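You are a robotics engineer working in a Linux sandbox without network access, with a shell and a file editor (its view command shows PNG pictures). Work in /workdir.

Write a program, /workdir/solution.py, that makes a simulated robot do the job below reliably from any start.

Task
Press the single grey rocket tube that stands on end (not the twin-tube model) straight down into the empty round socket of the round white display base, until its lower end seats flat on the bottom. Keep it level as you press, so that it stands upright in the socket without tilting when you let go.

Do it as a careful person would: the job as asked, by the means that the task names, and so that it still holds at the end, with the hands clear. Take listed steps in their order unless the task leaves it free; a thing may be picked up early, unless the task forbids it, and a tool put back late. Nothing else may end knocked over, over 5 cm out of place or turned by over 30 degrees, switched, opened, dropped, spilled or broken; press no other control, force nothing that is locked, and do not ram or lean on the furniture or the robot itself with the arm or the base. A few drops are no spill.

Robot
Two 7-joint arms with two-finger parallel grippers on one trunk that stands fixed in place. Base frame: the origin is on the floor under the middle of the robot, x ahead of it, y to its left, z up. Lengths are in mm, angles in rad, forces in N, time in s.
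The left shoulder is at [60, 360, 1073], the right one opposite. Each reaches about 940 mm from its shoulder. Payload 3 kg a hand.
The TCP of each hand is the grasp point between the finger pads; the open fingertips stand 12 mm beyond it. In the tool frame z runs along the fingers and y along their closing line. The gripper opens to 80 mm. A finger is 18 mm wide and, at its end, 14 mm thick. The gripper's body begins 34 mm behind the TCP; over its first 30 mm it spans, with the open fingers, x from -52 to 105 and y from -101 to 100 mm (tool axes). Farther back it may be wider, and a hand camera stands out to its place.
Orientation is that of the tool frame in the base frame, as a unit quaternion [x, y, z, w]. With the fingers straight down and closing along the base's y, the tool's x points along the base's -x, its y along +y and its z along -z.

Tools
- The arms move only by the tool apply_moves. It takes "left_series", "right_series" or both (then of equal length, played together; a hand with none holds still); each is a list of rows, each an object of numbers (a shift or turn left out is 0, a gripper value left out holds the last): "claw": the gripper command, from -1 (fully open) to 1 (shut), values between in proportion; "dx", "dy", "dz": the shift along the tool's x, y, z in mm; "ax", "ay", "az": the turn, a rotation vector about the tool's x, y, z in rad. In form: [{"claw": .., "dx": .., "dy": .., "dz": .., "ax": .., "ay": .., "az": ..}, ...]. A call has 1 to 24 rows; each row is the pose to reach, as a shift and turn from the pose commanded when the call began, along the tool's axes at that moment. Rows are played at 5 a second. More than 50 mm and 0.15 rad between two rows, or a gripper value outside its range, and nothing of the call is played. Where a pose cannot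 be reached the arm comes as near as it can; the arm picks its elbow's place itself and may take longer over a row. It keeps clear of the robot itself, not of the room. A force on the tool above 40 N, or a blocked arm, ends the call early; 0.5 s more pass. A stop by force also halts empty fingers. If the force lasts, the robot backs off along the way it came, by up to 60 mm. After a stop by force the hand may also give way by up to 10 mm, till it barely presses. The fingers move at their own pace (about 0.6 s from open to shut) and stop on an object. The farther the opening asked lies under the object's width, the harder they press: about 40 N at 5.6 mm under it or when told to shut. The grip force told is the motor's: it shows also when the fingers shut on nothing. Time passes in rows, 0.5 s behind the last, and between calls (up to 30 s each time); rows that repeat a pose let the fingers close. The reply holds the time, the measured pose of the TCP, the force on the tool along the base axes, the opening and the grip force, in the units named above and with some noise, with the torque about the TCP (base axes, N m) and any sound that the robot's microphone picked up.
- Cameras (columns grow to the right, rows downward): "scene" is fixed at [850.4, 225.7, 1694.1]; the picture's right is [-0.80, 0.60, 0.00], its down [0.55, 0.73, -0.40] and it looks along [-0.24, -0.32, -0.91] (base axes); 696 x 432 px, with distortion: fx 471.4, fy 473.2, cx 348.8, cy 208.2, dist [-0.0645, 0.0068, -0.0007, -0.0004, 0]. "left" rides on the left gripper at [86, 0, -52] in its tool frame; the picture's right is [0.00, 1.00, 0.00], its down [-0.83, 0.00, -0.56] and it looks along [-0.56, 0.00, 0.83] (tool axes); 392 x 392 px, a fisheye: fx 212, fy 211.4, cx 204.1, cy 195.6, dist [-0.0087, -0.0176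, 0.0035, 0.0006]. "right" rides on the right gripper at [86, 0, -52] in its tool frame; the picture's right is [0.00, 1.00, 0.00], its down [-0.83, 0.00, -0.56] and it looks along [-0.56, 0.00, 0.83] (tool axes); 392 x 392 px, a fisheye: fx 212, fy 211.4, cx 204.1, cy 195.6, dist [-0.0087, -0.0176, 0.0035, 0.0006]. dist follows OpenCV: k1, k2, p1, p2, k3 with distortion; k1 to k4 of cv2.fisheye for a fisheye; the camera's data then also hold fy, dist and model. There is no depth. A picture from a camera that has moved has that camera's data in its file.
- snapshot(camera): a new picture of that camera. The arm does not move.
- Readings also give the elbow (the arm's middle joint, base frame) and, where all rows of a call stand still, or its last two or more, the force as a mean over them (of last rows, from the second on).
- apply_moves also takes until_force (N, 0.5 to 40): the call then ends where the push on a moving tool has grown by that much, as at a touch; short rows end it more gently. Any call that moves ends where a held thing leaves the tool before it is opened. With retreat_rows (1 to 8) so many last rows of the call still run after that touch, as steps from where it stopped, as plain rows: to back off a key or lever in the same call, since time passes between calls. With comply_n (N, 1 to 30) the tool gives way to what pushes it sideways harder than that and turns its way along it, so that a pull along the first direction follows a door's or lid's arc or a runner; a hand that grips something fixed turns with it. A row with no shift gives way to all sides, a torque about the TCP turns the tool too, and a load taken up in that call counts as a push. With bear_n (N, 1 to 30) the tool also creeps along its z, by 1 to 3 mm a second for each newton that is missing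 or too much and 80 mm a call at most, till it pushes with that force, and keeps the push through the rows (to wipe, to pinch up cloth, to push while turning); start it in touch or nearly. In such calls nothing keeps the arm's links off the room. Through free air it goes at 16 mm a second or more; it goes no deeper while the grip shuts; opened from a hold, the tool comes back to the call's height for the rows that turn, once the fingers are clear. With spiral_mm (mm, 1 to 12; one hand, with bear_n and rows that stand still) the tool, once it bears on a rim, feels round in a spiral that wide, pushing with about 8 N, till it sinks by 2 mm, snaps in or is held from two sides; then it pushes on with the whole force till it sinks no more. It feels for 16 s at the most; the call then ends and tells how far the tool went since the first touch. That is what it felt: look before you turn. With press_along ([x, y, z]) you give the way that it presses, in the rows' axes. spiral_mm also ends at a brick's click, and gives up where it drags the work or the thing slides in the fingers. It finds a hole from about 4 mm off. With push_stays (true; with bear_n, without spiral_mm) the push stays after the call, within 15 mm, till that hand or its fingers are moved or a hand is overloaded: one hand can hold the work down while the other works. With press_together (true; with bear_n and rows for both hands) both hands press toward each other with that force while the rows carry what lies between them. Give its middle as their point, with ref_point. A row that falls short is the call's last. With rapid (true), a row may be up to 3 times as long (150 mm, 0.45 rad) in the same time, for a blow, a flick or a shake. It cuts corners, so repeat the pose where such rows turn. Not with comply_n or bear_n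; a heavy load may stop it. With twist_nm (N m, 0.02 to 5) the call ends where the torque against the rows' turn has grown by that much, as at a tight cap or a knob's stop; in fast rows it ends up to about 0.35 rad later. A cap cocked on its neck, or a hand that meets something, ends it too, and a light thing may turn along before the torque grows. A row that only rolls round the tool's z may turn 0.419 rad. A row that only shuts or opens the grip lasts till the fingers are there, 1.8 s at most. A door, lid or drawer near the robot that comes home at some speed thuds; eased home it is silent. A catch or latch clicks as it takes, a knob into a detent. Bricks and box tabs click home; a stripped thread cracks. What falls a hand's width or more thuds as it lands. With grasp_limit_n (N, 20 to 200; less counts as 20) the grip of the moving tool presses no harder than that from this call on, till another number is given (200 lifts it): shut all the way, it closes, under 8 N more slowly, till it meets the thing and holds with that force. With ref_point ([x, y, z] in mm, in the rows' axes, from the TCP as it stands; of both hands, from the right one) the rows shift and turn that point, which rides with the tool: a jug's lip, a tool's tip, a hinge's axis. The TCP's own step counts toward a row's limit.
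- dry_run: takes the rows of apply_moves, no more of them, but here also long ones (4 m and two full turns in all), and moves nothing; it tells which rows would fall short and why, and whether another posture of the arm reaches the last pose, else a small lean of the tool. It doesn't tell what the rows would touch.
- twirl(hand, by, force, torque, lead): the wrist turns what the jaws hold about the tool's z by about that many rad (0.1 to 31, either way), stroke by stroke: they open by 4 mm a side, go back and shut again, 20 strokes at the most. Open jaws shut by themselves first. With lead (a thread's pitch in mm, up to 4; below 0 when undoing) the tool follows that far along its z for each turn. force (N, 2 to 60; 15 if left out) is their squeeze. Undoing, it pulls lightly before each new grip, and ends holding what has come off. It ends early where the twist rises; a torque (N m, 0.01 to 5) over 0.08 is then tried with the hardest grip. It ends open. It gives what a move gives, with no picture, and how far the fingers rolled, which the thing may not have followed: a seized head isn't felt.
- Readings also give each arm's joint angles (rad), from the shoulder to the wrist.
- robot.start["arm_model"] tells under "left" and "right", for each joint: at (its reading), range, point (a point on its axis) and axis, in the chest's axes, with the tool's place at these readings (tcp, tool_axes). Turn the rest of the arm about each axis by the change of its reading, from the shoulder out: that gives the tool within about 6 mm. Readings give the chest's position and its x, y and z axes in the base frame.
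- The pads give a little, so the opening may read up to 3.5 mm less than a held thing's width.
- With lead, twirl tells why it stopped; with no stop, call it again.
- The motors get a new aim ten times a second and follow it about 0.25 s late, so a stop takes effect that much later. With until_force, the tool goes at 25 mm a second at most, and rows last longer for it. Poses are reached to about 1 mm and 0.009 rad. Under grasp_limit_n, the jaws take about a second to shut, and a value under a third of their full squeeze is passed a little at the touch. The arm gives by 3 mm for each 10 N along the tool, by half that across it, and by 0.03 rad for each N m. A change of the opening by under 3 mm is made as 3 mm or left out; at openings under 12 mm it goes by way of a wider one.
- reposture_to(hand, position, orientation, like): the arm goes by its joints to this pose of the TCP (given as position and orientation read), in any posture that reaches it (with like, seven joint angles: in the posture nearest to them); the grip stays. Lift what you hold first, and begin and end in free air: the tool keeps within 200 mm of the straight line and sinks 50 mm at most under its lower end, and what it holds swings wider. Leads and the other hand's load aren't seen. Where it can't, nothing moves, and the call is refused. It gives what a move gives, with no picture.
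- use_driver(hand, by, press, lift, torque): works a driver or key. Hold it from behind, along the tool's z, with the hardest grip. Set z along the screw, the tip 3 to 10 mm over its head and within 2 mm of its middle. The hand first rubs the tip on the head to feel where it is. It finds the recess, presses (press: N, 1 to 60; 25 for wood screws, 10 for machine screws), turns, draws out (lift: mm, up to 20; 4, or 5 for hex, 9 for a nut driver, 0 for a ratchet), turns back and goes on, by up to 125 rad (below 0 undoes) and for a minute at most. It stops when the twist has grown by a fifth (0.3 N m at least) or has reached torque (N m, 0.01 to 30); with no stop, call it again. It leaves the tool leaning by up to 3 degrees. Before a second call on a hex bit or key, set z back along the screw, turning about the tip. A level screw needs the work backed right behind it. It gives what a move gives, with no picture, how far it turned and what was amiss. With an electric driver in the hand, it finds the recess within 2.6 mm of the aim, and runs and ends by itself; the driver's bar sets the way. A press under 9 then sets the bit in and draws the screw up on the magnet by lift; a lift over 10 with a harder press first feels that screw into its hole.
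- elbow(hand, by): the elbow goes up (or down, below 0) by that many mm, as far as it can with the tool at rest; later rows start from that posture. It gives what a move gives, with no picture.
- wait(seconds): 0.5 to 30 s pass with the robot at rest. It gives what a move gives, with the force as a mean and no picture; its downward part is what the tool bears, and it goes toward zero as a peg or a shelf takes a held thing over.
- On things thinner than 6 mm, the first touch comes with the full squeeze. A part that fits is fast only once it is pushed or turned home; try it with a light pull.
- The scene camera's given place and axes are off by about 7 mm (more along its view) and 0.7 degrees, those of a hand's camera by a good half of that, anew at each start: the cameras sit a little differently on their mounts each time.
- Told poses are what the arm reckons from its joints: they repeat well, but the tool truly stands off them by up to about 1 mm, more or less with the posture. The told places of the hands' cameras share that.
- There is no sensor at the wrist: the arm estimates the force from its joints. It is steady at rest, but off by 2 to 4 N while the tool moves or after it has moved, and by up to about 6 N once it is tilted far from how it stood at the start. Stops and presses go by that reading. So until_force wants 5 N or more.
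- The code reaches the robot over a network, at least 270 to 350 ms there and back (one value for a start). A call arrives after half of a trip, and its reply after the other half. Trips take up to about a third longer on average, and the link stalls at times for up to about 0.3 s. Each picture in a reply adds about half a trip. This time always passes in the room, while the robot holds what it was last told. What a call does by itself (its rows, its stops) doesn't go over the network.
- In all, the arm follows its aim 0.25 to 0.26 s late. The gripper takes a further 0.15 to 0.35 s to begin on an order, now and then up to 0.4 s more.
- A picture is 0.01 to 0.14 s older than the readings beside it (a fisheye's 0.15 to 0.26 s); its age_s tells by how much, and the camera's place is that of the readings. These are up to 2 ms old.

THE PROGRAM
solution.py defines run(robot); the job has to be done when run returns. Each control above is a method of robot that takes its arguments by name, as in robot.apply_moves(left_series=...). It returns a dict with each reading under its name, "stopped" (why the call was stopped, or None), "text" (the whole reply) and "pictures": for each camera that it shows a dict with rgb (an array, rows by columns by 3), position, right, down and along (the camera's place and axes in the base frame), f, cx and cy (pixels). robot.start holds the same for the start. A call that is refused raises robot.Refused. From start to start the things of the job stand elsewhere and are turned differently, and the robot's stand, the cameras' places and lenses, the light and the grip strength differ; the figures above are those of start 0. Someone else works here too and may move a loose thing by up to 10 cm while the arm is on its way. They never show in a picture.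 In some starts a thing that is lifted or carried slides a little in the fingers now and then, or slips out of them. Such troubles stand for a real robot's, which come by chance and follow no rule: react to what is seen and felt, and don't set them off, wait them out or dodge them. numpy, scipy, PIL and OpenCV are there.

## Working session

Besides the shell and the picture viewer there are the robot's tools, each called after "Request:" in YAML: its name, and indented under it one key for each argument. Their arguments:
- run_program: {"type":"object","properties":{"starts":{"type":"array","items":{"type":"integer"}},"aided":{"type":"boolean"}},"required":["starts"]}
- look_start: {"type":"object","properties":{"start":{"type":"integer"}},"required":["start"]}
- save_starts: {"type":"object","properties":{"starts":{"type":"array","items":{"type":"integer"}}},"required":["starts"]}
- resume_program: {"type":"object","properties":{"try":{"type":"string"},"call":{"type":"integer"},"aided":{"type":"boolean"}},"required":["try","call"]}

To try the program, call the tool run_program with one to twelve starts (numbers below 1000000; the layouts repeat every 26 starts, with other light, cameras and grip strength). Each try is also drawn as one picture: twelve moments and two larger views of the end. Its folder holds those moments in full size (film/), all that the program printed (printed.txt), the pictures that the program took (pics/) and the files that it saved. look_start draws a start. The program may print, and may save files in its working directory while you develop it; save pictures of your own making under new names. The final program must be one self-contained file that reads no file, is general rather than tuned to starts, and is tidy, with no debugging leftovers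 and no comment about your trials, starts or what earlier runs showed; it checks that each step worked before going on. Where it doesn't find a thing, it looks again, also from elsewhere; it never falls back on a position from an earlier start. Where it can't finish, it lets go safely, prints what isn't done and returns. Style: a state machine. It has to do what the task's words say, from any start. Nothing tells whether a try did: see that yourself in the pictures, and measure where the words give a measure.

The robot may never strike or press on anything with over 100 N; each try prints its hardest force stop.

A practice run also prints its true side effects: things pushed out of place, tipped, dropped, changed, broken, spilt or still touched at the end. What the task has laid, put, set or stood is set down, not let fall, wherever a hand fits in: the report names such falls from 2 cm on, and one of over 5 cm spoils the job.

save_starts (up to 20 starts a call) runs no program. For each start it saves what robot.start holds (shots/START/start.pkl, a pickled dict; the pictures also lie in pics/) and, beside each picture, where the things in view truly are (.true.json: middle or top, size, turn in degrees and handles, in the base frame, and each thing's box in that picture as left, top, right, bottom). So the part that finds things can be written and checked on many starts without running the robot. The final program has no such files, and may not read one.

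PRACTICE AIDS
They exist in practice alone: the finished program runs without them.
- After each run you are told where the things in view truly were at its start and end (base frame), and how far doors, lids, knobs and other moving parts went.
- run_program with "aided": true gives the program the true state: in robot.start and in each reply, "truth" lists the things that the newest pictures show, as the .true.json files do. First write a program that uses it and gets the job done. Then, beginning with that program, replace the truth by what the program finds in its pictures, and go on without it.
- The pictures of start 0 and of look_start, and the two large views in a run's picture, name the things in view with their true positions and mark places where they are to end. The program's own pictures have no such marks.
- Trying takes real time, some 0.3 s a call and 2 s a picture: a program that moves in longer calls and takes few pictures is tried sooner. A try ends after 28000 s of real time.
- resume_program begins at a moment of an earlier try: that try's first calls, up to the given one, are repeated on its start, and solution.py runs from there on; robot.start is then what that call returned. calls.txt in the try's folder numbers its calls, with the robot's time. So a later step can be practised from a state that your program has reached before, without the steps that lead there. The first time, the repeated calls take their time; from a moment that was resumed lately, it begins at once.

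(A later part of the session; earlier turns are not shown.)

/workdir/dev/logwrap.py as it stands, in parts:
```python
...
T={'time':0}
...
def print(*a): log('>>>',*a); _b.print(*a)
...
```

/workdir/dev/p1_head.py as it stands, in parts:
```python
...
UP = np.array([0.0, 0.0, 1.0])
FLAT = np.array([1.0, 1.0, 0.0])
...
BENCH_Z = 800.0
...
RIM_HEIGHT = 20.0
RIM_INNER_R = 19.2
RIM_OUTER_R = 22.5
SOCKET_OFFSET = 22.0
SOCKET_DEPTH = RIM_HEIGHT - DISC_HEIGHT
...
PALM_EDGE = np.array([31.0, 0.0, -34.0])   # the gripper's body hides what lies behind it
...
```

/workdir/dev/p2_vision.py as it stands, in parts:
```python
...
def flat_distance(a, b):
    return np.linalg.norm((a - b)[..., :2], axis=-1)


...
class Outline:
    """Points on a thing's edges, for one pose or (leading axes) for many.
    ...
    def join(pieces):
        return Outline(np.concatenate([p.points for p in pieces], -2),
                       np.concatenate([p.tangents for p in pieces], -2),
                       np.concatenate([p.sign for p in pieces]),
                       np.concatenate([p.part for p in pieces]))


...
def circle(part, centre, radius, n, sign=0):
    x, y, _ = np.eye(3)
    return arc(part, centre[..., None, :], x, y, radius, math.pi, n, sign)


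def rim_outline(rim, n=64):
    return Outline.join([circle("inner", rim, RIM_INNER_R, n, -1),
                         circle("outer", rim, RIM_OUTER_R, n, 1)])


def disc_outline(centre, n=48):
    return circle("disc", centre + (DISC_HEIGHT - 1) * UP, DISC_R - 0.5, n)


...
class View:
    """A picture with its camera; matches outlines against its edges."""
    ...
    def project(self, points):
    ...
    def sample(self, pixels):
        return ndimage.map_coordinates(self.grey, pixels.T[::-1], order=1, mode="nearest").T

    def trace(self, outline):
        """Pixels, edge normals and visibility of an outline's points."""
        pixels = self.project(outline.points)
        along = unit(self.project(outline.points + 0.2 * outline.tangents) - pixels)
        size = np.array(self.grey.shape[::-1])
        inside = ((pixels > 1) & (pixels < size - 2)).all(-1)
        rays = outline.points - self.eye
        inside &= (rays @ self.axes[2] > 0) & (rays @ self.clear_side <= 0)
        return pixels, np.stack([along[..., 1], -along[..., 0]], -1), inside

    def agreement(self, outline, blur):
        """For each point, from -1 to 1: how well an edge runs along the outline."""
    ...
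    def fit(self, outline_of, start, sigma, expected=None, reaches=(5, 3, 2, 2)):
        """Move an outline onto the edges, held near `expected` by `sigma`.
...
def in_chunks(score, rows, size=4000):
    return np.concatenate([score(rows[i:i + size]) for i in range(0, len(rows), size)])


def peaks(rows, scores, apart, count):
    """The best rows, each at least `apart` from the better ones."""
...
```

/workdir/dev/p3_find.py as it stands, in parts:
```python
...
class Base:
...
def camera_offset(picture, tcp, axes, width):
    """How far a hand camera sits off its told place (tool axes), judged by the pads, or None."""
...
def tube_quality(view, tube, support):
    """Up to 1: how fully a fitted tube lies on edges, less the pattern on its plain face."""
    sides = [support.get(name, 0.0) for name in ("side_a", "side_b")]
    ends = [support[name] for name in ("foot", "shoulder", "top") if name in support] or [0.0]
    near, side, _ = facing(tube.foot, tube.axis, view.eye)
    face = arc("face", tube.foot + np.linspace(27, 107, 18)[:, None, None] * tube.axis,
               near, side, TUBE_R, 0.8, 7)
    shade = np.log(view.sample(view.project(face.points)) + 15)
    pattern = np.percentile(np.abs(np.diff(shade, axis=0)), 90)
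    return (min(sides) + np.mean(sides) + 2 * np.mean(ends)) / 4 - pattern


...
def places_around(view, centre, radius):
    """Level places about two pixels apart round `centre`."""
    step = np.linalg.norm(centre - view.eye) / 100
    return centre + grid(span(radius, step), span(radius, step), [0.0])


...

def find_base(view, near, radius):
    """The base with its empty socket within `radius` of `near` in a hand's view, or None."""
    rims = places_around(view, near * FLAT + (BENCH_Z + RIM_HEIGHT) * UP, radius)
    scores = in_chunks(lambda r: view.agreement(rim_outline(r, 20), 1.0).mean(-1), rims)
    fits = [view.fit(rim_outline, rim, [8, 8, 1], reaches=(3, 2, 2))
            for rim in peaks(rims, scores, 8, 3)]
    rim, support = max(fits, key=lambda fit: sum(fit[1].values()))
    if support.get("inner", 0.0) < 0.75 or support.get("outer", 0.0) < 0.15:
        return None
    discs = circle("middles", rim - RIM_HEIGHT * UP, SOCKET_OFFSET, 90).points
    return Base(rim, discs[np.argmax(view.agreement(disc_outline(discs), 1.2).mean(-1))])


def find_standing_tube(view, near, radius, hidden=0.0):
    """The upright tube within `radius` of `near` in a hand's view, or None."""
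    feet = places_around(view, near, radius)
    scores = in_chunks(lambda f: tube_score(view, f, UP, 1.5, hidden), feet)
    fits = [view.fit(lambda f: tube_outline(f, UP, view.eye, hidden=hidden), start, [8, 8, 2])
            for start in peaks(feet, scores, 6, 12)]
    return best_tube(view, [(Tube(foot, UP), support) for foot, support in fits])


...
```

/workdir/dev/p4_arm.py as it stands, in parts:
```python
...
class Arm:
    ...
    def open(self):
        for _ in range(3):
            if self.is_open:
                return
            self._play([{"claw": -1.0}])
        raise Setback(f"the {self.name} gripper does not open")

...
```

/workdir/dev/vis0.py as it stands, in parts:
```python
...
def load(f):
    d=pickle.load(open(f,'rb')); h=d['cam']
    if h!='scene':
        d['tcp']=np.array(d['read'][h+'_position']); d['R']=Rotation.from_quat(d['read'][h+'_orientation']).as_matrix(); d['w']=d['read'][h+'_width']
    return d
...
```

View /tmp/m.png

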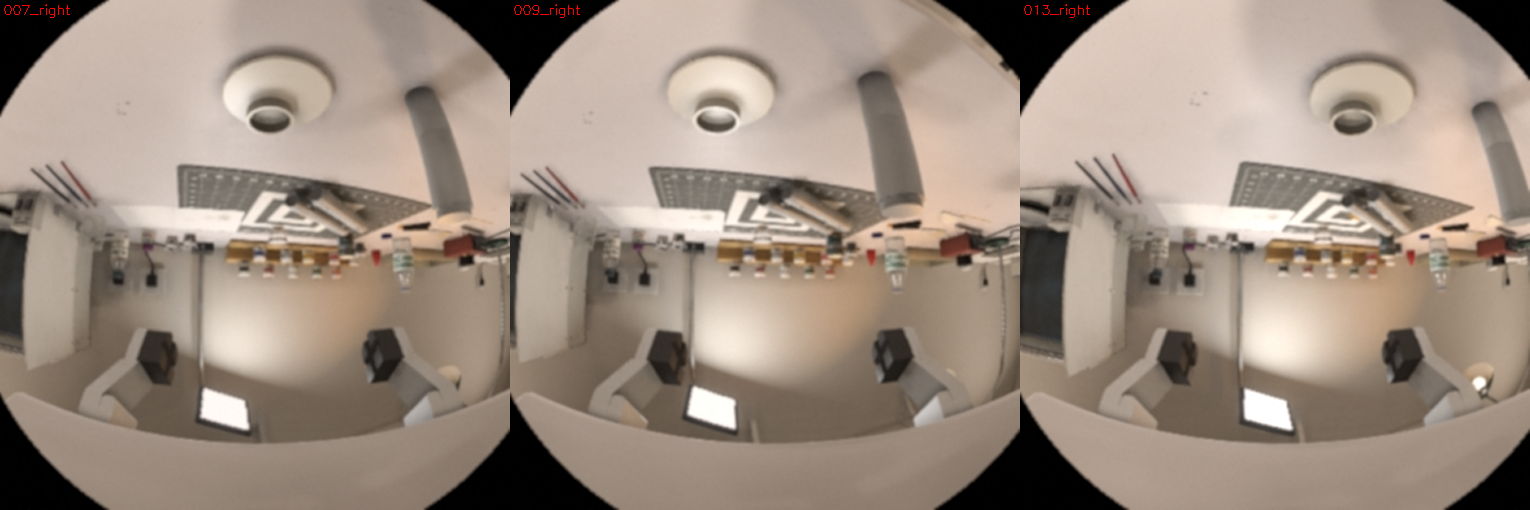

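```bash
cd /workdir/dev; cat > data.py <<'E'
"""Load pictures of runs with the log wrapper: yields dict(view, state, truth rim...)."""
import glob,json,re,os
def lib():
    return ''.join(open('/workdir/dev/'+p).read() for p in('p1_head.py','p2_vision.py','p3_find.py','p4_arm.py'))
exec(lib())
np.set_printoptions(precision=2,suppress=True,linewidth=220)
CAM=np.array([[0,1,0],[-0.829,0,-0.559],[-0.559,0,0.829]])
def pictures(run):
    calls=[l.split() for l in open(run+'/calls.txt')]
    tm={int(c[0]):float(c[1]) for c in calls}
    log=open(run+'/log.txt').read().split('\n')
    m=re.search(r'truth \[(.*?)\] \(array\(\[(.*?)\]',''.join(log))
    rim=np.array(m.group(1).split(),float) if m else None; foot=np.array(m.group(2).split(','),float) if m else None
    moves=[];state=None
    for l in log:
        if 'STATE' in l: state=l.split('STATE')[1].split()[0]
        if ' mv ' in l: moves.append((state,l))
    mi=-1; offs={'left':[],'right':[]}; width={'left':80,'right':80}; state='SURVEY'
    for c in calls:
        if c[3]=='apply_moves':
            mi+=1
            if mi>=len(moves): break
            state,l=moves[mi]; h=l.split(' mv ')[1].split()[0]; width[h]=float(l.split(' w ')[1].split()[0]); continue
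        for h in('left','right'):
            f=f'{run}/pics/{int(c[0]):03d}_{h}'
            if not os.path.exists(f+'.json'): continue
            pic=json.load(open(f+'.json')); pic['rgb']=cv2.imread(f+'.png')[:,:,::-1]
            A=np.array([pic['right'],pic['down'],pic['along']]); u,_,vt=np.linalg.svd(A.T@CAM); R=u@vt
            tcp=np.array(pic['position'])-R@[86,0,-52]
            if width[h]>75 and len(offs[h])<5:
                o=camera_offset(pic,tcp,R,width[h])
                if o is not None: offs[h].append(o)
            off=np.median(offs[h] or [np.zeros(3)],0)
            yield dict(f=f,view=View(pic,R@off,(tcp+R@PALM_EDGE,R[:,1])),tcp=tcp,R=R,off=off,state=state,rim=rim,foot=foot,hand=h,w=width[h],t=float(c[1]))
E
cat > t9.py <<'E'
exec(open('data.py').read())
St={}
def add(k,*v): St.setdefault(k,[]).append(np.hstack(v))
def probe(view,near,radius):
    rims = places_around(view, near, radius)
    scores = in_chunks(lambda r: view.agreement(rim_outline(r, 20), 1.0).mean(-1), rims)
    fits = [view.fit(rim_outline, rim, [8, 8, 1], reaches=(3, 2, 2)) for rim in peaks(rims, scores, 8, 3)]
    rim, s = max(fits, key=lambda fit: view.agreement(rim_outline(fit[0]),0.8).mean())
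    discs = circle("middles", rim - RIM_HEIGHT * UP, SOCKET_OFFSET, 90).points
    a=view.agreement(rim_outline(rim),0.8)
    return rim,[s.get('inner',0),s.get('outer',0),a[:64].mean(),a[64:].mean(),a.mean(),view.agreement(disc_outline(discs), 1.2).mean(-1).max()]
for run in sorted(glob.glob('../runs/00[78]_start*')):
    n=0
    for d in pictures(run):
        v=d['view']; dist=flat_distance(d['tcp'],d['rim'])
        k=None
        if d['state']=='FIND_BASE' and dist<135: k='A'
        if d['state']=='CARRY' and dist<200: k='aim' if 48<dist<62 else 'carry' if dist>62 else 'close'
        if k:
            r,q=probe(v,d['rim']+[5,5,0],15); add(k,q,flat_distance(r,d['rim']))
            if k in('A','aim') and n<2 and q[0]<.9: n+=1; print(d['f'][-30:],k,np.array(q),r-d['rim'])
        if k in('A','aim') or d['state'] in('FIND_BASE','FIND_TUBE'):
            for o in([0,175,0],[0,-175,0],[175,0,0],[175,175,0]):
                r,q=probe(v,d['rim']+o,130); add('neg',q,0)
        if d['state']=='VERIFY': r,q=probe(v,d['rim'],130); add('full',q,0)
for k,a in sorted(St.items()):
    a=np.array(a); print(k,len(a),'\n  min',a.min(0),'\n  p10',np.percentile(a,10,0),'\n  med',np.median(a,0),'\n  p99',np.percentile(a,99,0),'\n  max',a.max(0))
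E
time python t9.py
```

```text
uns/008_start24/pics/040_right A [ 0.71  0.47  0.54 -0.1   0.22  0.54] [-1.85 -2.55 -1.07]
uns/008_start24/pics/042_right A [ 0.7   0.49  0.43 -0.08  0.17  0.52] [-2.05 -3.16 -0.97]
A 5 
  min [ 0.35  0.29  0.43 -0.19  0.14  0.49  3.15] 
  p10 [ 0.48  0.34  0.43 -0.18  0.14  0.49  3.15] 
  med [ 0.7   0.45  0.46 -0.15  0.17  0.52  3.35] 
  p99 [ 0.71  0.49  0.54 -0.08  0.22  0.56  3.76] 
  max [ 0.71  0.49  0.54 -0.08  0.22  0.56  3.77]
carry 19 
  min [ 0.    0.   -0.01 -0.64  0.    0.    0.2 ] 
  p10 [ 0.    0.    0.   -0.2   0.    0.07  0.41] 
  med [0.85 0.46 0.76 0.03 0.3  0.22 2.07] 
  p99 [ 1.    0.73  0.85  0.29  0.54  0.45 17.76] 
  max [ 1.    0.74  0.85  0.29  0.54  0.47 18.7 ]
close 6 
  min [ 0.2   0.03  0.04 -0.32 -0.09  0.11  1.63] 
  p10 [ 0.21  0.04  0.07 -0.31 -0.08  0.14  2.33] 
  med [ 0.24  0.08  0.14 -0.27 -0.08  0.18  4.52] 
  p99 [ 0.55  0.25  0.29 -0.1   0.09  0.24 10.53] 
  max [ 0.56  0.25  0.3  -0.1   0.1   0.24 10.81]
full 5 
  min [ 0.    0.    0.   -0.11  0.01  0.06  0.  ] 
  p10 [ 0.22  0.09  0.13 -0.06  0.05  0.13  0.  ] 
  med [0.8  0.39 0.61 0.03 0.34 0.23 0.  ] 
  p99 [0.97 0.62 0.81 0.32 0.47 0.37 0.  ] 
  max [0.97 0.63 0.81 0.33 0.47 0.37 0.  ]
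neg 76 
  min [ 0.    0.   -0.52 -0.09 -0.13 -0.02  0.  ] 
  p10 [ 0.    0.   -0.25 -0.04 -0.08  0.01  0.  ] 
  med [ 0.    0.   -0.02  0.01 -0.01  0.13  0.  ] 
  p99 [0.15 0.32 0.03 0.24 0.04 0.31 0.  ] 
  max [0.16 0.42 0.03 0.27 0.04 0.32 0.  ]
real	0m12.376s
user	0m10.565s
sys	0m1.889s
```

```bash
cd /workdir; head -12 runs/008_start24/calls.txt; ls runs/008_start24/pics | grep png | head -12 | tr '\n' ' '; echo; head -12 runs/008_start19/calls.txt; ls runs/008_start19/pics | grep png | tr '\n' ' '
```

```text
1 0.2 s snapshot
2 0.8 s snapshot
3 1.5 s snapshot
4 10.4 s apply_moves
5 12.8 s apply_moves
6 13.2 s snapshot
7 14.9 s apply_moves
8 15.2 s snapshot
9 17.8 s apply_moves
10 18.9 s apply_moves
11 19.3 s snapshot
12 23.6 s apply_moves
000_left.png 000_right.png 000_scene.png 001_scene.png 002_left.png 003_right.png 007_right.png 009_right.png 013_right.png 017_left.png 020_left.png 022_left.png 
1 0.2 s snapshot
2 0.7 s snapshot
3 1.4 s snapshot
4 9.8 s apply_moves
5 12.4 s apply_moves
6 12.8 s snapshot
7 14.6 s apply_moves
8 15.1 s snapshot
9 17.8 s apply_moves
10 18.1 s snapshot
11 20.3 s apply_moves
12 20.7 s snapshot
000_left.png 000_right.png 000_scene.png 001_scene.png 002_left.png 003_right.png 007_right.png 009_right.png 012_right.png 015_right.png 017_right.png 020_right.png 022_right.png 024_right.png 027_right.png 029_right.png 031_right.png 042_right.png 
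```

```bash
cd /workdir/dev; python - <<'E'
s=open('data.py').read()
s=s.replace("    mi=-1;","    files=[f[:-5] for f in sorted(glob.glob(run+'/pics/*.json')) if '/000_' not in f]; assert len(files)==sum(c[3]=='snapshot' for c in calls),run\n    files=iter(files)\n    mi=-1;")
s=s.replace("""        for h in('left','right'):
            f=f'{run}/pics/{int(c[0]):03d}_{h}'
            if not os.path.exists(f+'.json'): continue
""","""        f=next(files); h=f.split('_')[-1]
        if h!='scene':
""")
open('data.py','w').write(s)
E
time python t9.py
```

```text
uns/007_start16/pics/027_right aim [0.88 0.71 0.72 0.3  0.51 0.2 ] [-1.44 -0.52  0.36]
runs/007_start17/pics/007_left A [ 0.83  0.48  0.56 -0.07  0.25  0.5 ] [-1.94 -1.2  -0.71]
uns/008_start21/pics/007_right A [0.89 0.62 0.61 0.05 0.33 0.59] [-2.53 -1.43 -0.99]
uns/008_start24/pics/007_right A [ 0.67  0.43  0.51 -0.14  0.18  0.56] [-1.68 -2.85 -0.85]
uns/008_start24/pics/009_right A [0.5  0.45 0.58 0.09 0.34 0.56] [-0.57 -3.24  0.23]
uns/008_start28/pics/035_right aim [0.88 0.81 0.72 0.37 0.55 0.21] [-1.65 -0.56 -0.19]
A 30 
  min [ 0.39  0.25  0.42 -0.21  0.13  0.43  0.94] 
  p10 [ 0.58  0.42  0.43 -0.16  0.16  0.47  1.32] 
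  med [ 0.71  0.49  0.56 -0.08  0.23  0.52  3.07] 
  p99 [0.99 0.75 0.75 0.08 0.4  0.58 3.74] 
  max [0.99 0.77 0.76 0.09 0.41 0.59 3.76]
aim 20 
  min [ 0.88  0.41  0.72 -0.01  0.4   0.2   0.13] 
  p10 [0.91 0.45 0.73 0.08 0.44 0.21 0.35] 
  med [0.97 0.7  0.78 0.28 0.5  0.32 1.26] 
  p99 [0.99 0.83 0.82 0.45 0.61 0.54 2.08] 
  max [0.99 0.83 0.82 0.46 0.62 0.57 2.1 ]
carry 55 
  min [ 0.    0.   -0.01 -0.64 -0.04  0.    0.18] 
  p10 [ 0.    0.    0.01 -0.22  0.    0.12  0.55] 
  med [0.97 0.51 0.79 0.07 0.41 0.27 1.68] 
  p99 [ 0.99  0.78  0.86  0.48  0.64  0.54 16.29] 
  max [ 1.    0.8   0.86  0.51  0.66  0.54 19.6 ]
close 12 
  min [ 0.18  0.03  0.03 -0.4  -0.1   0.1   0.67] 
  p10 [ 0.21  0.04  0.05 -0.27 -0.08  0.11  0.96] 
  med [ 0.53  0.23  0.29 -0.16  0.07  0.25  1.3 ] 
  p99 [ 0.81  0.52  0.66  0.16  0.41  0.37 10.61] 
  max [ 0.81  0.52  0.66  0.17  0.41  0.37 10.62]
full 13 
  min [ 0.    0.   -0.07 -0.36  0.    0.05  0.  ] 
  p10 [ 0.    0.   -0.07  0.01  0.01  0.05  0.  ] 
  med [ 0.    0.   -0.01  0.04  0.01  0.09  0.  ] 
  p99 [0.58 0.28 0.4  0.12 0.05 0.39 0.  ] 
  max [0.64 0.3  0.45 0.12 0.05 0.43 0.  ]
neg 408 
  min [ 0.    0.   -0.52 -0.33 -0.17 -0.02  0.  ] 
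  p10 [ 0.    0.   -0.33 -0.03 -0.09  0.01  0.  ] 
  med [ 0.    0.01 -0.03  0.01 -0.01  0.12  0.  ] 
  p99 [0.51 0.31 0.37 0.23 0.03 0.32 0.  ] 
  max [0.52 0.42 0.39 0.27 0.08 0.48 0.  ]
real	0m36.808s
user	0m30.876s
sys	0m5.996s
```

```bash
cd /workdir/dev; cat > t9.py <<'E'
exec(open('data.py').read())
St={}
def add(k,*v): St.setdefault(k,[]).append(np.hstack(v))
def probe(view,near,radius):
    rims = places_around(view, near, radius)
    scores = in_chunks(lambda r: view.agreement(circle('inner',r,RIM_INNER_R,20,-1), 1.0).mean(-1), rims)
    out=[]
    for rim in peaks(rims, scores, 8, 4):
        rim,s=view.fit(rim_outline, rim, [8, 8, 1], reaches=(3, 2, 2))
        discs = circle("middles", rim - RIM_HEIGHT * UP, SOCKET_OFFSET, 90).points
        a=view.agreement(circle('inner',rim,RIM_INNER_R,64,-1),0.8).mean()
        D=view.agreement(disc_outline(discs), 1.2).mean(-1)
        out.append((a+D.max(),a,D.max(),s.get('inner',0),rim,discs[D.argmax()]))
    o=max(out,key=lambda o:o[0]); return o[4],o[:4],o[5]
for run in sorted(glob.glob('../runs/00[78]_start*')):
    n=0
    for d in pictures(run):
        v=d['view']; dist=flat_distance(d['tcp'],d['rim'])
        k=None
        if d['state']=='FIND_BASE' and dist<135: k='A'
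        if d['state']=='CARRY' and dist<200: k='aim' if 48<dist<62 else 'carry' if dist>62 else 'close'
        if k:
            r,q,D=probe(v,d['rim']+[5,5,0],130); e=flat_distance(r,d['rim']); add(k+('' if e<5 else ' miss'),q,e,flat_distance(D,d['rim']-[22,0,0]))
            if (e>3.8 and q[0]>.6): print(d['f'][-30:],k,np.array(q),r-d['rim'])
        if k in('A','aim') or d['state'] in('FIND_BASE','FIND_TUBE'):
            for o in([0,175,0],[0,-175,0],[175,0,0],[175,175,0]):
                r,q,D=probe(v,d['rim']+o,130); add('neg',q,0,0)
                if q[0]>.65: print('neg',d['f'][-30:],np.array(q),r,d['rim'],d['foot'])
        if d['state']=='VERIFY': r,q,D=probe(v,d['rim'],130); add('full',q,0,0)
for k,a in sorted(St.items()):
    a=np.array(a); print(k,len(a),'\n  min',a.min(0),'  p10',np.percentile(a,10,0),'  med',np.median(a,0),'\n  p90',np.percentile(a,90,0),'  max',a.max(0))
E
time python t9.py
```

```text
neg uns/007_start16/pics/007_right [0.82 0.51 0.31 0.69] [1035.53   71.15  819.78] [767. -50. 820.] [748.  46. 800.]
neg uns/007_start16/pics/007_right [0.82 0.51 0.31 0.64] [1035.83   71.26  819.7 ] [767. -50. 820.] [748.  46. 800.]
neg runs/007_start17/pics/007_left [0.66 0.33 0.33 0.55] [1078.18   87.01  820.27] [ 767. -100.  820.] [749. 157. 800.]
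neg runs/007_start17/pics/010_left [0.91 0.43 0.49 0.65] [986.03  23.49 820.1 ] [ 767. -100.  820.] [749. 157. 800.]
runs/007_start17/pics/027_left carry [1.14 0.73 0.41 0.73] [-1.77 -3.49 -0.72]
neg uns/008_start18/pics/007_right [0.81 0.49 0.32 0.57] [1080.66   22.14  820.  ] [ 817. -100.  820.] [668. 160. 800.]
neg uns/008_start18/pics/007_right [0.67 0.4  0.28 0.59] [1077.26   23.17  819.96] [ 817. -100.  820.] [668. 160. 800.]
neg uns/008_start18/pics/010_right [0.7  0.35 0.35 0.53] [1049.09   33.45  820.03] [ 817. -100.  820.] [668. 160. 800.]
neg uns/008_start19/pics/007_right [0.85 0.53 0.32 0.65] [1031.3    74.34  819.67] [767. -50. 820.] [739.  38. 800.]
neg uns/008_start19/pics/007_right [0.86 0.53 0.32 0.65] [1031.02   74.2   819.76] [767. -50. 820.] [739.  38. 800.]
neg uns/008_start19/pics/009_right [0.71 0.31 0.4  0.38] [917.87  50.31 819.65] [767. -50. 820.] [739.  38. 800.]
neg uns/008_start19/pics/009_right [0.72 0.31 0.41 0.36] [914.05  55.02 819.85] [767. -50. 820.] [739.  38. 800.]
neg uns/008_start20/pics/007_right [0.68 0.41 0.28 0.61] [1018.31  -27.12  819.99] [ 767. -150.  820.] [ 655. -103.  800.]
neg uns/008_start20/pics/007_right [0.83 0.46 0.38 0.8 ] [1064.31   23.62  820.07] [ 767. -150.  820.] [ 655. -103.  800.]
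neg uns/008_start20/pics/009_right [0.77 0.35 0.42 0.42] [926.1   26.96 820.58] [ 767. -150.  820.] [ 655. -103.  800.]
neg uns/008_start21/pics/007_right [0.84 0.53 0.31 0.61] [968.19 -28.27 819.85] [ 717. -150.  820.] [628. 262. 800.]
neg uns/008_start21/pics/007_right [0.83 0.52 0.31 0.67] [967.17 -28.3  819.93] [ 717. -150.  820.] [628. 262. 800.]
neg runs/008_start21/pics/011_left [0.66 0.38 0.28 0.43] [839.63   3.4  819.82] [ 717. -150.  820.] [628. 262. 800.]
neg runs/008_start21/pics/011_left [1.02 0.51 0.5  0.9 ] [947.99 -36.69 819.81] [ 717. -150.  820.] [628. 262. 800.]
neg runs/008_start21/pics/011_left [1.   0.5  0.5  0.89] [946.21 -36.54 820.14] [ 717. -150.  820.] [628. 262. 800.]
runs/008_start21/pics/035_left carry [1.17 0.77 0.4  0.94] [ 0.41 -3.91 -1.  ]
neg runs/008_start22/pics/010_left [1.08 0.55 0.53 0.92] [936.86  17.8  819.88] [ 717. -100.  820.] [689. 274. 800.]
neg runs/008_start22/pics/010_left [1.09 0.56 0.53 0.92] [935.9   17.3  819.92] [ 717. -100.  820.] [689. 274. 800.]
neg uns/008_start23/pics/007_right [0.69 0.43 0.26 0.63] [962.88 -30.97 820.11] [ 717. -150.  820.] [691.  10. 800.]
neg uns/008_start23/pics/007_right [0.83 0.48 0.35 0.8 ] [1007.28   18.08  819.96] [ 717. -150.  820.] [691.  10. 800.]
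neg uns/008_start23/pics/010_right [0.65 0.27 0.38 0.59] [1010.22    3.73  819.78] [ 717. -150.  820.] [691.  10. 800.]
neg uns/008_start24/pics/007_right [0.81 0.53 0.28 0.67] [1071.01  -32.39  819.87] [ 817. -150.  820.] [740. -21. 800.]
neg uns/008_start24/pics/007_right [0.77 0.51 0.26 0.67] [1069.82  -32.13  819.88] [ 817. -150.  820.] [740. -21. 800.]
uns/008_start24/pics/009_right A [0.96 0.43 0.52 0.71] [-1.54 -3.52 -1.04]
neg uns/008_start24/pics/009_right [0.75 0.42 0.33 0.86] [1118.36   21.66  820.06] [ 817. -150.  820.] [740. -21. 800.]
neg uns/008_start24/pics/013_right [0.9  0.58 0.32 0.81] [1070.    -39.47  820.04] [ 817. -150.  820.] [740. -21. 800.]
neg uns/008_start24/pics/013_right [0.91 0.59 0.32 0.76] [1071.97  -38.09  819.5 ] [ 817. -150.  820.] [740. -21. 800.]
neg runs/008_start24/pics/017_left [0.88 0.5  0.37 0.71] [1014.69  -39.53  819.86] [ 817. -150.  820.] [740. -21. 800.]
neg runs/008_start24/pics/017_left [0.88 0.51 0.37 0.67] [1014.32  -39.18  820.01] [ 817. -150.  820.] [740. -21. 800.]
neg runs/008_start24/pics/020_left [0.67 0.5  0.16 0.39] [945.23  26.08 820.14] [ 817. -150.  820.] [740. -21. 800.]
neg runs/008_start24/pics/020_left [0.93 0.5  0.43 0.61] [1015.15  -39.26  819.91] [ 817. -150.  820.] [740. -21. 800.]
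neg runs/008_start24/pics/020_left [0.92 0.49 0.43 0.61] [1015.2   -39.31  819.91] [ 817. -150.  820.] [740. -21. 800.]
neg runs/008_start24/pics/022_left [0.84 0.51 0.33 0.75] [1016.28  -41.91  820.16] [ 817. -150.  820.] [740. -21. 800.]
neg runs/008_start24/pics/022_left [0.83 0.43 0.4  0.68] [1031.36  -19.89  819.94] [ 817. -150.  820.] [740. -21. 800.]
neg runs/008_start24/pics/025_left [0.83 0.42 0.4  0.65] [1099.94   76.6   819.99] [ 817. -150.  820.] [740. -21. 800.]
neg runs/008_start24/pics/027_left [0.81 0.41 0.39 0.57] [1109.17   87.72  819.94] [ 817. -150.  820.] [740. -21. 800.]
neg runs/008_start24/pics/030_left [0.84 0.41 0.43 0.63] [1100.15   77.39  819.94] [ 817. -150.  820.] [740. -21. 800.]
neg uns/008_start24/pics/040_right [0.74 0.48 0.27 0.31] [963.65 -48.41 819.99] [ 817. -150.  820.] [740. -21. 800.]
neg uns/008_start24/pics/040_right [0.72 0.47 0.26 0.34] [964.13 -47.99 819.98] [ 817. -150.  820.] [740. -21. 800.]
uns/008_start24/pics/045_right A [1.   0.53 0.48 0.69] [-1.76 -3.48 -0.71]
neg uns/008_start24/pics/045_right [0.93 0.59 0.34 0.73] [1067.81  -39.64  820.1 ] [ 817. -150.  820.] [740. -21. 800.]
neg uns/008_start24/pics/045_right [0.92 0.58 0.33 0.76] [1067.29  -40.22  820.32] [ 817. -150.  820.] [740. -21. 800.]
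neg runs/008_start24/pics/056_left [0.79 0.42 0.38 0.75] [1104.     73.08  820.1 ] [ 817. -150.  820.] [740. -21. 800.]
neg runs/008_start24/pics/059_left [0.86 0.46 0.4  0.8 ] [1101.26   69.85  819.83] [ 817. -150.  820.] [740. -21. 800.]
neg runs/008_start24/pics/061_left [0.66 0.39 0.26 0.45] [1015.31  -40.8   819.91] [ 817. -150.  820.] [740. -21. 800.]
neg runs/008_start24/pics/061_left [0.87 0.44 0.44 0.66] [1102.66   79.21  820.  ] [ 817. -150.  820.] [740. -21. 800.]
neg uns/008_start24/pics/070_right [0.66 0.33 0.33 0.83] [1114.67   19.07  820.12] [ 817. -150.  820.] [740. -21. 800.]
neg uns/008_start24/pics/072_right [0.67 0.47 0.2  0.23] [925.41 125.26 819.92] [ 817. -150.  820.] [740. -21. 800.]
neg uns/008_start24/pics/072_right [0.67 0.47 0.2  0.23] [925.55 123.6  820.11] [ 817. -150.  820.] [740. -21. 800.]
neg uns/008_start24/pics/075_right [0.9  0.57 0.33 0.69] [1070.65  -35.43  819.6 ] [ 817. -150.  820.] [740. -21. 800.]
neg uns/008_start24/pics/075_right [0.9  0.57 0.33 0.7 ] [1069.62  -35.77  819.93] [ 817. -150.  820.] [740. -21. 800.]
neg uns/008_start24/pics/089_right [0.65 0.34 0.32 0.41] [934.73  15.9  820.03] [ 817. -150.  820.] [740. -21. 800.]
neg uns/008_start24/pics/089_right [0.68 0.35 0.32 0.41] [935.89  15.62 819.91] [ 817. -150.  820.] [740. -21. 800.]
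neg uns/008_start24/pics/100_right [0.78 0.48 0.3  0.61] [1071.11  -32.86  819.99] [ 817. -150.  820.] [740. -21. 800.]
neg uns/008_start24/pics/100_right [0.72 0.39 0.34 0.76] [1115.16   17.19  819.95] [ 817. -150.  820.] [740. -21. 800.]
neg uns/008_start24/pics/105_right [0.94 0.62 0.33 0.83] [1070.97  -38.65  819.66] [ 817. -150.  820.] [740. -21. 800.]
neg uns/008_start24/pics/105_right [0.94 0.62 0.33 0.83] [1071.13  -38.64  819.64] [ 817. -150.  820.] [740. -21. 800.]
neg runs/008_start24/pics/116_left [0.73 0.35 0.38 0.36] [1015.05  -43.06  819.9 ] [ 817. -150.  820.] [740. -21. 800.]
neg runs/008_start24/pics/116_left [0.79 0.41 0.37 0.41] [1016.47  -43.61  819.89] [ 817. -150.  820.] [740. -21. 800.]
neg runs/008_start24/pics/118_left [0.85 0.42 0.43 0.62] [1099.19   77.8   819.98] [ 817. -150.  820.] [740. -21. 800.]
neg runs/008_start24/pics/120_left [0.67 0.38 0.29 0.37] [1013.48  -42.46  820.  ] [ 817. -150.  820.] [740. -21. 800.]
neg uns/008_start24/pics/130_right [0.7  0.44 0.26 0.64] [1069.9   -31.89  819.92] [ 817. -150.  820.] [740. -21. 800.]
neg uns/008_start24/pics/130_right [0.7  0.39 0.32 0.79] [1116.35   16.9   819.91] [ 817. -150.  820.] [740. -21. 800.]
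neg uns/008_start24/pics/132_right [0.68 0.35 0.33 0.55] [1076.52  -28.11  819.96] [ 817. -150.  820.] [740. -21. 800.]
neg uns/008_start24/pics/134_right [0.91 0.6  0.31 0.79] [1069.96  -38.79  819.96] [ 817. -150.  820.] [740. -21. 800.]
neg uns/008_start24/pics/134_right [0.91 0.6  0.32 0.79] [1070.03  -38.77  819.94] [ 817. -150.  820.] [740. -21. 800.]
uns/008_start24/pics/155_right A [0.91 0.43 0.47 0.7 ] [-2.16 -3.17 -0.94]
neg uns/008_start24/pics/160_right [0.87 0.55 0.32 0.71] [1070.42  -35.41  819.93] [ 817. -150.  820.] [740. -21. 800.]
neg uns/008_start24/pics/160_right [0.87 0.55 0.32 0.73] [1070.99  -35.15  819.78] [ 817. -150.  820.] [740. -21. 800.]
neg uns/008_start25/pics/007_right [0.71 0.43 0.28 0.6 ] [1027.42  -25.87  819.96] [ 767. -150.  820.] [635. 143. 800.]
neg uns/008_start25/pics/007_right [0.88 0.48 0.4  0.87] [1073.44   26.23  820.47] [ 767. -150.  820.] [635. 143. 800.]
neg runs/008_start26/pics/007_left [0.78 0.44 0.34 0.57] [1069.29   37.77  819.99] [ 767. -150.  820.] [847. 154. 800.]
neg runs/008_start26/pics/010_left [0.89 0.57 0.32 0.75] [965.   -43.57 819.9 ] [ 767. -150.  820.] [847. 154. 800.]
neg runs/008_start26/pics/010_left [0.88 0.57 0.31 0.75] [964.84 -43.43 819.94] [ 767. -150.  820.] [847. 154. 800.]
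neg uns/008_start27/pics/007_right [0.68 0.39 0.29 0.65] [966.79 -30.31 819.83] [ 717. -150.  820.] [780.  36. 800.]
neg uns/008_start27/pics/007_right [0.73 0.36 0.37 0.77] [1010.42   19.93  820.12] [ 717. -150.  820.] [780.  36. 800.]
neg uns/008_start27/pics/009_right [0.85 0.46 0.39 0.71] [1024.8    37.04  820.2 ] [ 717. -150.  820.] [780.  36. 800.]
neg uns/008_start27/pics/028_right [0.79 0.43 0.36 0.79] [1025.7    38.62  820.12] [ 717. -150.  820.] [780.  36. 800.]
neg uns/008_start28/pics/007_right [0.85 0.52 0.33 0.66] [979.27  70.92 820.19] [717. -50. 820.] [568. 133. 800.]
neg uns/008_start28/pics/007_right [0.87 0.48 0.39 0.81] [1019.81  124.23  820.08] [717. -50. 820.] [568. 133. 800.]
neg uns/008_start29/pics/007_right [0.85 0.53 0.33 0.63] [1072.5    21.84  819.73] [ 817. -100.  820.] [724. 206. 800.]
neg uns/008_start29/pics/007_right [0.8  0.49 0.31 0.65] [1071.83   22.02  819.7 ] [ 817. -100.  820.] [724. 206. 800.]
A 30 
  min [0.85 0.42 0.43 0.6  0.94 0.9 ]   p10 [0.94 0.43 0.47 0.67 1.32 1.12]   med [1.07 0.53 0.52 0.71 3.09 2.63] 
  p90 [1.23 0.71 0.56 0.98 3.76 4.25]   max [1.32 0.76 0.59 0.99 3.9  4.55]
aim 20 
  min [0.92 0.72 0.2  0.88 0.13 0.47]   p10 [0.95 0.73 0.21 0.91 0.35 0.88]   med [1.1  0.78 0.32 0.97 1.26 1.48] 
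  p90 [ 1.22  0.82  0.43  0.98  1.77 34.29]   max [ 1.37  0.82  0.57  0.99  2.1  35.97]
carry 48 
  min [0.51 0.33 0.16 0.   0.2  0.54]   p10 [0.76 0.54 0.18 0.9  0.46 0.95]   med [1.1  0.79 0.28 0.98 1.58 1.97] 
  p90 [1.27 0.83 0.47 0.99 2.63 3.75]   max [ 1.34  0.86  0.54  1.    3.93 34.51]
carry miss 7 
  min [  0.19   0.08   0.01   0.    77.91 114.6 ]   p10 [  0.19   0.08   0.07   0.    78.71 117.34]   med [  0.4    0.18   0.14   0.4  136.17 158.65] 
  p90 [  0.47   0.34   0.23   0.56 165.37 173.26]   max [  0.54   0.39   0.24   0.61 168.22 175.34]
close 9 
  min [0.42 0.2  0.18 0.26 0.94 0.51]   p10 [0.47 0.25 0.2  0.37 1.11 0.86]   med [0.66 0.33 0.28 0.55 1.21 1.5 ] 
  p90 [0.95 0.63 0.37 0.81 1.89 2.16]   max [0.99 0.66 0.37 0.81 3.21 2.93]
close miss 3 
  min [0.33 0.17 0.15 0.28 5.28 1.4 ]   p10 [ 0.35  0.18  0.16  0.28 11.45  2.12]   med [ 0.41  0.18  0.19  0.3  36.15  4.98] 
  p90 [  0.49   0.21   0.3    0.36 143.4  160.13]   max [  0.51   0.22   0.33   0.38 170.21 198.92]
full 13 
  min [0.6  0.21 0.33 0.44 0.   0.  ]   p10 [0.67 0.24 0.39 0.46 0.   0.  ]   med [0.71 0.31 0.43 0.52 0.   0.  ] 
  p90 [0.82 0.37 0.45 0.57 0.   0.  ]   max [0.88 0.45 0.46 0.64 0.   0.  ]
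neg 408 
  min [ 0.   -0.06 -0.02  0.    0.    0.  ]   p10 [0.18 0.09 0.05 0.11 0.   0.  ]   med [0.47 0.26 0.21 0.42 0.   0.  ] 
  p90 [0.82 0.48 0.35 0.67 0.   0.  ]   max [1.09 0.62 0.53 0.92 0.   0.  ]
real	0m31.595s
user	0m30.007s
sys	0m1.768s
```

```bash
cd /workdir/dev; cat > t9.py <<'E'
exec(open('data.py').read())
import pickle
rows=[]
def probe(view,near,radius):
    rims = places_around(view, near, radius)
    scores = in_chunks(lambda r: view.agreement(circle('inner',r,RIM_INNER_R,20,-1), 1.0).mean(-1), rims)
    out=[]
    for rim in peaks(rims, scores, 8, 6):
        rim,s=view.fit(rim_outline, rim, [8, 8, 1], reaches=(3, 2, 2))
        discs = circle("middles", rim - RIM_HEIGHT * UP, SOCKET_OFFSET, 90).points
        a=view.agreement(circle('inner',rim,RIM_INNER_R,64,-1),0.8).mean()
        D=view.agreement(disc_outline(discs), 1.2).mean(-1); disc=discs[D.argmax()]
        # plain face round the ring, on the disc or the bench
        P=rim-SOCKET_DEPTH*UP+np.array([circle('f',np.zeros(3),r,40).points for r in (34,42,50)])
        g=np.log(view.sample(view.project(P))+15); df=np.abs(np.diff(g,axis=1))
        out.append([a,D.max(),s.get('inner',0),s.get('outer',0),*np.percentile(df,[50,75]),df.mean(),np.median(g)-np.log(np.median(view.grey)+15),*rim])
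    return out
for run in sorted(glob.glob('../runs/00[78]_start*')):
    for n,d in enumerate(pictures(run)):
        if n>30 and run.endswith('24'): break
        v=d['view']; dist=flat_distance(d['tcp'],d['rim'])
        k=None
        if d['state']=='FIND_BASE' and dist<135: k='A'
        if d['state']=='CARRY' and dist<200: k='aim' if 48<dist<62 else 'carry' if dist>62 else 'close'
        if d['state']=='VERIFY': k='full'
        if k: rows+=[(k if flat_distance(np.array(o[-3:]),d['rim'])<6 or k=='full' else 'neg' if flat_distance(np.array(o[-3:]),d['rim'])>80 else 'nearneg',d['f'],o) for o in probe(v,d['rim']+[5,5,0],130)]
        if k in('A','aim') or d['state'] in('FIND_BASE','FIND_TUBE'):
            for o in([0,175,0],[0,-175,0],[175,0,0],[175,175,0]): rows+=[('neg',d['f'],q) for q in probe(v,d['rim']+o,130)]
pickle.dump(rows,open('rims.pkl','wb'))
E
python t9.py; cat > t10.py <<'E'
import pickle,numpy as np
np.set_printoptions(precision=2,suppress=True,linewidth=220)
rows=pickle.load(open('rims.pkl','rb'))
G={}
for k,f,o in rows: G.setdefault(k,{}).setdefault(f,[]).append(o)
for k in G:
    a=np.array([max(v,key=lambda o:o[0]) for v in G[k].values()]) if k in('A','aim','carry','close') else np.array(sum(G[k].values(),[]))
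    if 'neg' in k or k=='full': a=a[a[:,0]>0.3]
    G[k]=a; print(k,len(a),'min',a[:,:8].min(0),'med',np.median(a[:,:8],0),'max',a[:,:8].max(0))
for name,f in dict(a=lambda a:a[:,0]+a[:,1]-3*a[:,4],b=lambda a:a[:,0]+a[:,1]-2*a[:,5],c=lambda a:a[:,0]+a[:,1]-3*a[:,6],d=lambda a:a[:,0]+.5*a[:,1]-3*a[:,4],e=lambda a:a[:,0]+a[:,1]+.5*a[:,2]-4*a[:,4]).items():
    print(name,{k:np.round(np.sort(f(a))[:3] if k in('A','aim','carry','close') else np.sort(f(a))[-3:],2).tolist() for k,a in G.items()})
E
python t10.py
```

```text
A 22 min [0.43 0.47 0.67 0.4  0.01 0.01 0.02 0.09] med [0.64 0.52 0.92 0.58 0.01 0.03 0.03 0.24] max [0.76 0.59 0.99 0.77 0.02 0.04 0.04 0.34]
neg 453 min [ 0.3  -0.03  0.17  0.    0.    0.02  0.03 -0.51] med [ 0.38  0.24  0.5   0.    0.04  0.11  0.08 -0.07] max [0.6  0.53 0.92 0.21 0.1  0.23 0.16 0.42]
nearneg 33 min [ 0.32 -0.02  0.43  0.    0.02  0.04  0.06 -0.07] med [0.37 0.02 0.51 0.03 0.04 0.14 0.12 0.08] max [0.41 0.06 0.53 0.07 0.05 0.23 0.16 0.2 ]
carry 48 min [ 0.33  0.16  0.    0.    0.01  0.03  0.04 -0.17] med [0.79 0.28 0.98 0.55 0.02 0.04 0.06 0.24] max [0.86 0.54 1.   0.8  0.05 0.17 0.19 0.36]
aim 20 min [0.72 0.2  0.88 0.41 0.02 0.04 0.05 0.07] med [0.78 0.32 0.97 0.7  0.02 0.06 0.06 0.22] max [0.82 0.57 0.99 0.83 0.03 0.09 0.08 0.34]
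full 18 min [ 0.31  0.2   0.39  0.    0.01  0.04  0.04 -0.02] med [0.35 0.27 0.53 0.02 0.03 0.06 0.06 0.11] max [0.44 0.45 0.64 0.3  0.04 0.08 0.07 0.17]
close 12 min [ 0.11  0.18  0.21  0.03  0.02  0.05  0.05 -0.04] med [0.29 0.25 0.53 0.23 0.02 0.07 0.07 0.09] max [0.66 0.37 0.81 0.52 0.04 0.08 0.09 0.25]
a {'A': [0.9, 0.9, 0.91], 'neg': [0.89, 0.92, 0.93], 'nearneg': [0.33, 0.33, 0.34], 'carry': [0.37, 0.42, 0.6], 'aim': [0.85, 0.86, 0.88], 'full': [0.71, 0.79, 0.79], 'close': [0.23, 0.35, 0.36]}
b {'A': [0.9, 0.9, 0.91], 'neg': [0.89, 0.89, 0.89], 'nearneg': [0.26, 0.29, 0.29], 'carry': [0.17, 0.28, 0.54], 'aim': [0.83, 0.83, 0.86], 'full': [0.66, 0.75, 0.75], 'close': [0.18, 0.31, 0.32]}
c {'A': [0.86, 0.87, 0.88], 'neg': [0.86, 0.87, 0.87], 'nearneg': [0.18, 0.19, 0.2], 'carry': [-0.01, 0.08, 0.13], 'aim': [0.74, 0.75, 0.78], 'full': [0.63, 0.69, 0.7], 'close': [0.14, 0.23, 0.25]}
d {'A': [0.64, 0.65, 0.66], 'neg': [0.64, 0.65, 0.67], 'nearneg': [0.32, 0.33, 0.33], 'carry': [0.28, 0.33, 0.51], 'aim': [0.75, 0.75, 0.78], 'full': [0.49, 0.56, 0.58], 'close': [0.13, 0.23, 0.25]}
e {'A': [1.24, 1.25, 1.25], 'neg': [1.29, 1.32, 1.34], 'nearneg': [0.56, 0.56, 0.58], 'carry': [0.32, 0.37, 1.0], 'aim': [1.27, 1.27, 1.32], 'full': [0.96, 1.03, 1.08], 'close': [0.31, 0.48, 0.52]}
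```

```bash
cd /workdir/dev; sed -i 's/if n>30 and run.endswith/if n>300 and run.endswith/' t9.py; python t9.py; python - <<'E'
import pickle,numpy as np
np.set_printoptions(precision=2,suppress=True,linewidth=220)
rows=pickle.load(open('rims.pkl','rb'))
G={}
for k,f,o in rows: G.setdefault(k,{}).setdefault(f,[]).append(o)
for k in G:
    G[k]=np.array([max(v,key=lambda o:o[0]) for v in G[k].values()]) if k in('A','aim','carry','close') else np.array(sum(G[k].values(),[]))
for name,f in dict(io=lambda a:a[:,0]+a[:,3],iod=lambda a:a[:,0]+a[:,3]+a[:,1],sod=lambda a:a[:,2]+a[:,3]+a[:,1],iodp=lambda a:a[:,0]+a[:,3]+a[:,1]-3*a[:,4]).items():
    print(name,{k:np.round(np.sort(f(a))[:4] if k in('A','aim','carry','close') else np.sort(f(a))[-3:],2).tolist() for k,a in G.items()})
a=G['neg']; print(a[np.argsort(a[:,0]+a[:,3]+a[:,1])[-4:]])
E
```

```text
io {'A': [0.89, 0.9, 0.91, 0.92], 'neg': [0.64, 0.64, 0.67], 'nearneg': [0.48, 0.5, 0.59], 'carry': [0.33, 0.37, 0.93, 0.98], 'aim': [1.23, 1.23, 1.24, 1.26], 'full': [0.62, 0.64, 0.75], 'close': [0.15, 0.25, 0.25, 0.3]}
iod {'A': [1.36, 1.38, 1.39, 1.4], 'neg': [1.05, 1.1, 1.1], 'nearneg': [0.74, 0.76, 0.76], 'carry': [0.51, 0.55, 1.15, 1.24], 'aim': [1.55, 1.6, 1.63, 1.63], 'full': [1.06, 1.08, 1.18], 'close': [0.34, 0.44, 0.47, 0.52]}
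sod {'A': [1.54, 1.57, 1.57, 1.58], 'neg': [1.4, 1.46, 1.47], 'nearneg': [0.92, 0.99, 1.05], 'carry': [0.18, 0.18, 1.15, 1.43], 'aim': [1.7, 1.77, 1.79, 1.8], 'full': [1.31, 1.34, 1.37], 'close': [0.44, 0.5, 0.53, 0.67]}
iodp {'A': [1.32, 1.33, 1.35, 1.35], 'neg': [0.9, 0.93, 0.94], 'nearneg': [0.67, 0.68, 0.69], 'carry': [0.37, 0.42, 1.07, 1.14], 'aim': [1.46, 1.53, 1.55, 1.56], 'full': [0.99, 1.0, 1.09], 'close': [0.27, 0.38, 0.41, 0.44]}
[[  0.53   0.5    0.87   0.     0.04   0.07   0.05  -0.04 949.36 -33.69 819.84]
 [  0.49   0.52   0.84   0.03   0.05   0.1    0.07  -0.16 934.21  14.72 819.96]
 [  0.55   0.53   0.92   0.02   0.06   0.1    0.07  -0.16 936.86  17.8  819.88]
 [  0.56   0.53   0.92   0.01   0.05   0.1    0.07  -0.17 935.9   17.3  819.92]]
```

```bash
cd /workdir/dev; python - <<'E'
s=open('p2_vision.py').read()
s=s.replace('''    def trace(self, outline):''','''    def pattern(self, points, percentile):
        """How much the shade changes along rows of points; near 0 on a plain face."""
        shade = np.log(self.sample(self.project(points)) + 15)
        return np.percentile(np.abs(np.diff(shade)), percentile)

    def trace(self, outline):''')
open('p2_vision.py','w').write(s)
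s=open('p3_find.py').read()
s=s.replace('''    shade = np.log(view.sample(view.project(face.points)) + 15)
    pattern = np.percentile(np.abs(np.diff(shade, axis=0)), 90)
''','''    pattern = view.pattern(face.points.swapaxes(0, 1), 90)
''')
a=s.index('def find_base('); b=s.index('def find_standing_tube(')
s=s[:a]+'''def fit_base(view, start):
    """The base whose socket's mouth lies near `start`, and how well it matches the picture."""
    rim, support = view.fit(rim_outline, start, [8, 8, 1], reaches=(3, 2, 2))
    discs = circle("middles", rim - RIM_HEIGHT * UP, SOCKET_OFFSET, 90).points
    disc_scores = view.agreement(disc_outline(discs), 1.2).mean(-1)
    base = Base(rim, discs[np.argmax(disc_scores)])
    around = np.array([circle("face", base.seat, r, 40).points for r in (34, 42, 50)])
    quality = (view.agreement(mouth_outline(rim), 0.8).mean() + support.get("outer", 0.0)
               + disc_scores.max() - 3 * view.pattern(around, 50))
    return base, quality


def find_base(view, near, radius):
    """The base with its socket within `radius` of `near` in a hand's view, or None.

    Away from the expected place it has to match better.
    """
    rims = places_around(view, near * FLAT + (BENCH_Z + RIM_HEIGHT) * UP, radius)
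    scores = in_chunks(lambda r: view.agreement(mouth_outline(r, 20), 1.0).mean(-1), rims)
    base, quality = max((fit_base(view, start) for start in peaks(rims, scores, 8, 6)),
                        key=lambda fit: fit[1])
    return base if quality > (1.0 if flat_distance(base.rim, near) < 20 else 1.15) else None


'''+s[b:]
open('p3_find.py','w').write(s)
s=open('p2_vision.py').read()
s=s.replace('''def rim_outline(rim, n=64):
    return Outline.join([circle("inner", rim, RIM_INNER_R, n, -1),
                         circle("outer", rim, RIM_OUTER_R, n, 1)])
''','''def mouth_outline(rim, n=64):
    return circle("inner", rim, RIM_INNER_R, n, -1)


def rim_outline(rim, n=64):
    return Outline.join([mouth_outline(rim, n), circle("outer", rim, RIM_OUTER_R, n, 1)])
''')
open('p2_vision.py','w').write(s)
E
cat > t11.py <<'E'
exec(open('data.py').read())
import pickle
# sharpness and grain of the hand cameras over the saved starts
out=[]
for s in range(40):
    st=pickle.load(open(f'../shots/{s}/start.pkl','rb')); row=[s]
    for h in('left','right'):
        R=Rotation.from_quat(st[h+'_orientation']).as_matrix(); p=np.array(st[h+'_position']); pic=st['pictures'][h]
        g=pic['rgb'].astype(np.float32).mean(2)[60:330,60:330]
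        gr=lambda im:np.percentile(np.hypot(*np.gradient(im)),99)
        hp=g-cv2.GaussianBlur(g,(0,0),1.5)
        row+=[gr(g)/gr(cv2.GaussianBlur(g,(0,0),2)),np.percentile(np.abs(hp),30),np.median(g),(g>250).mean()]
    out.append(row)
a=np.array(out); b=np.vstack([a[:,[0,1,2,3,4]],a[:,[0,5,6,7,8]]])
for c,n in((1,'sharp'),(2,'grain'),(3,'bright'),(4,'sat')):
    i=np.argsort(b[:,c]); print(n,[(int(b[k,0]),round(b[k,c],2)) for k in list(i[:5])+list(i[-4:])])
print(a[24])
E
python t11.py | sed 's/np.float64//g'
```

```text
sharp [(1, (1.81)), (6, (1.82)), (33, (1.83)), (17, (1.86)), (24, (1.91)), (27, (2.94)), (2, (3.0)), (32, (3.02)), (13, (3.04))]
grain [(15, (0.34)), (24, (0.34)), (17, (0.34)), (4, (0.35)), (7, (0.35)), (27, (0.98)), (29, (1.0)), (28, (1.09)), (22, (1.1))]
bright [(13, (103.67)), (7, (113.33)), (20, (116.67)), (13, (120.0)), (39, (122.33)), (27, (192.67)), (14, (208.0)), (22, (216.0)), (0, (221.0))]
sat [(7, (0.0)), (6, (0.0)), (5, (0.0)), (4, (0.0)), (13, (0.0)), (14, (0.06)), (11, (0.12)), (22, (0.13)), (0, (0.33))]
[ 24.     2.7    0.47 136.33   0.     1.91   0.34 138.67   0.  ]
```

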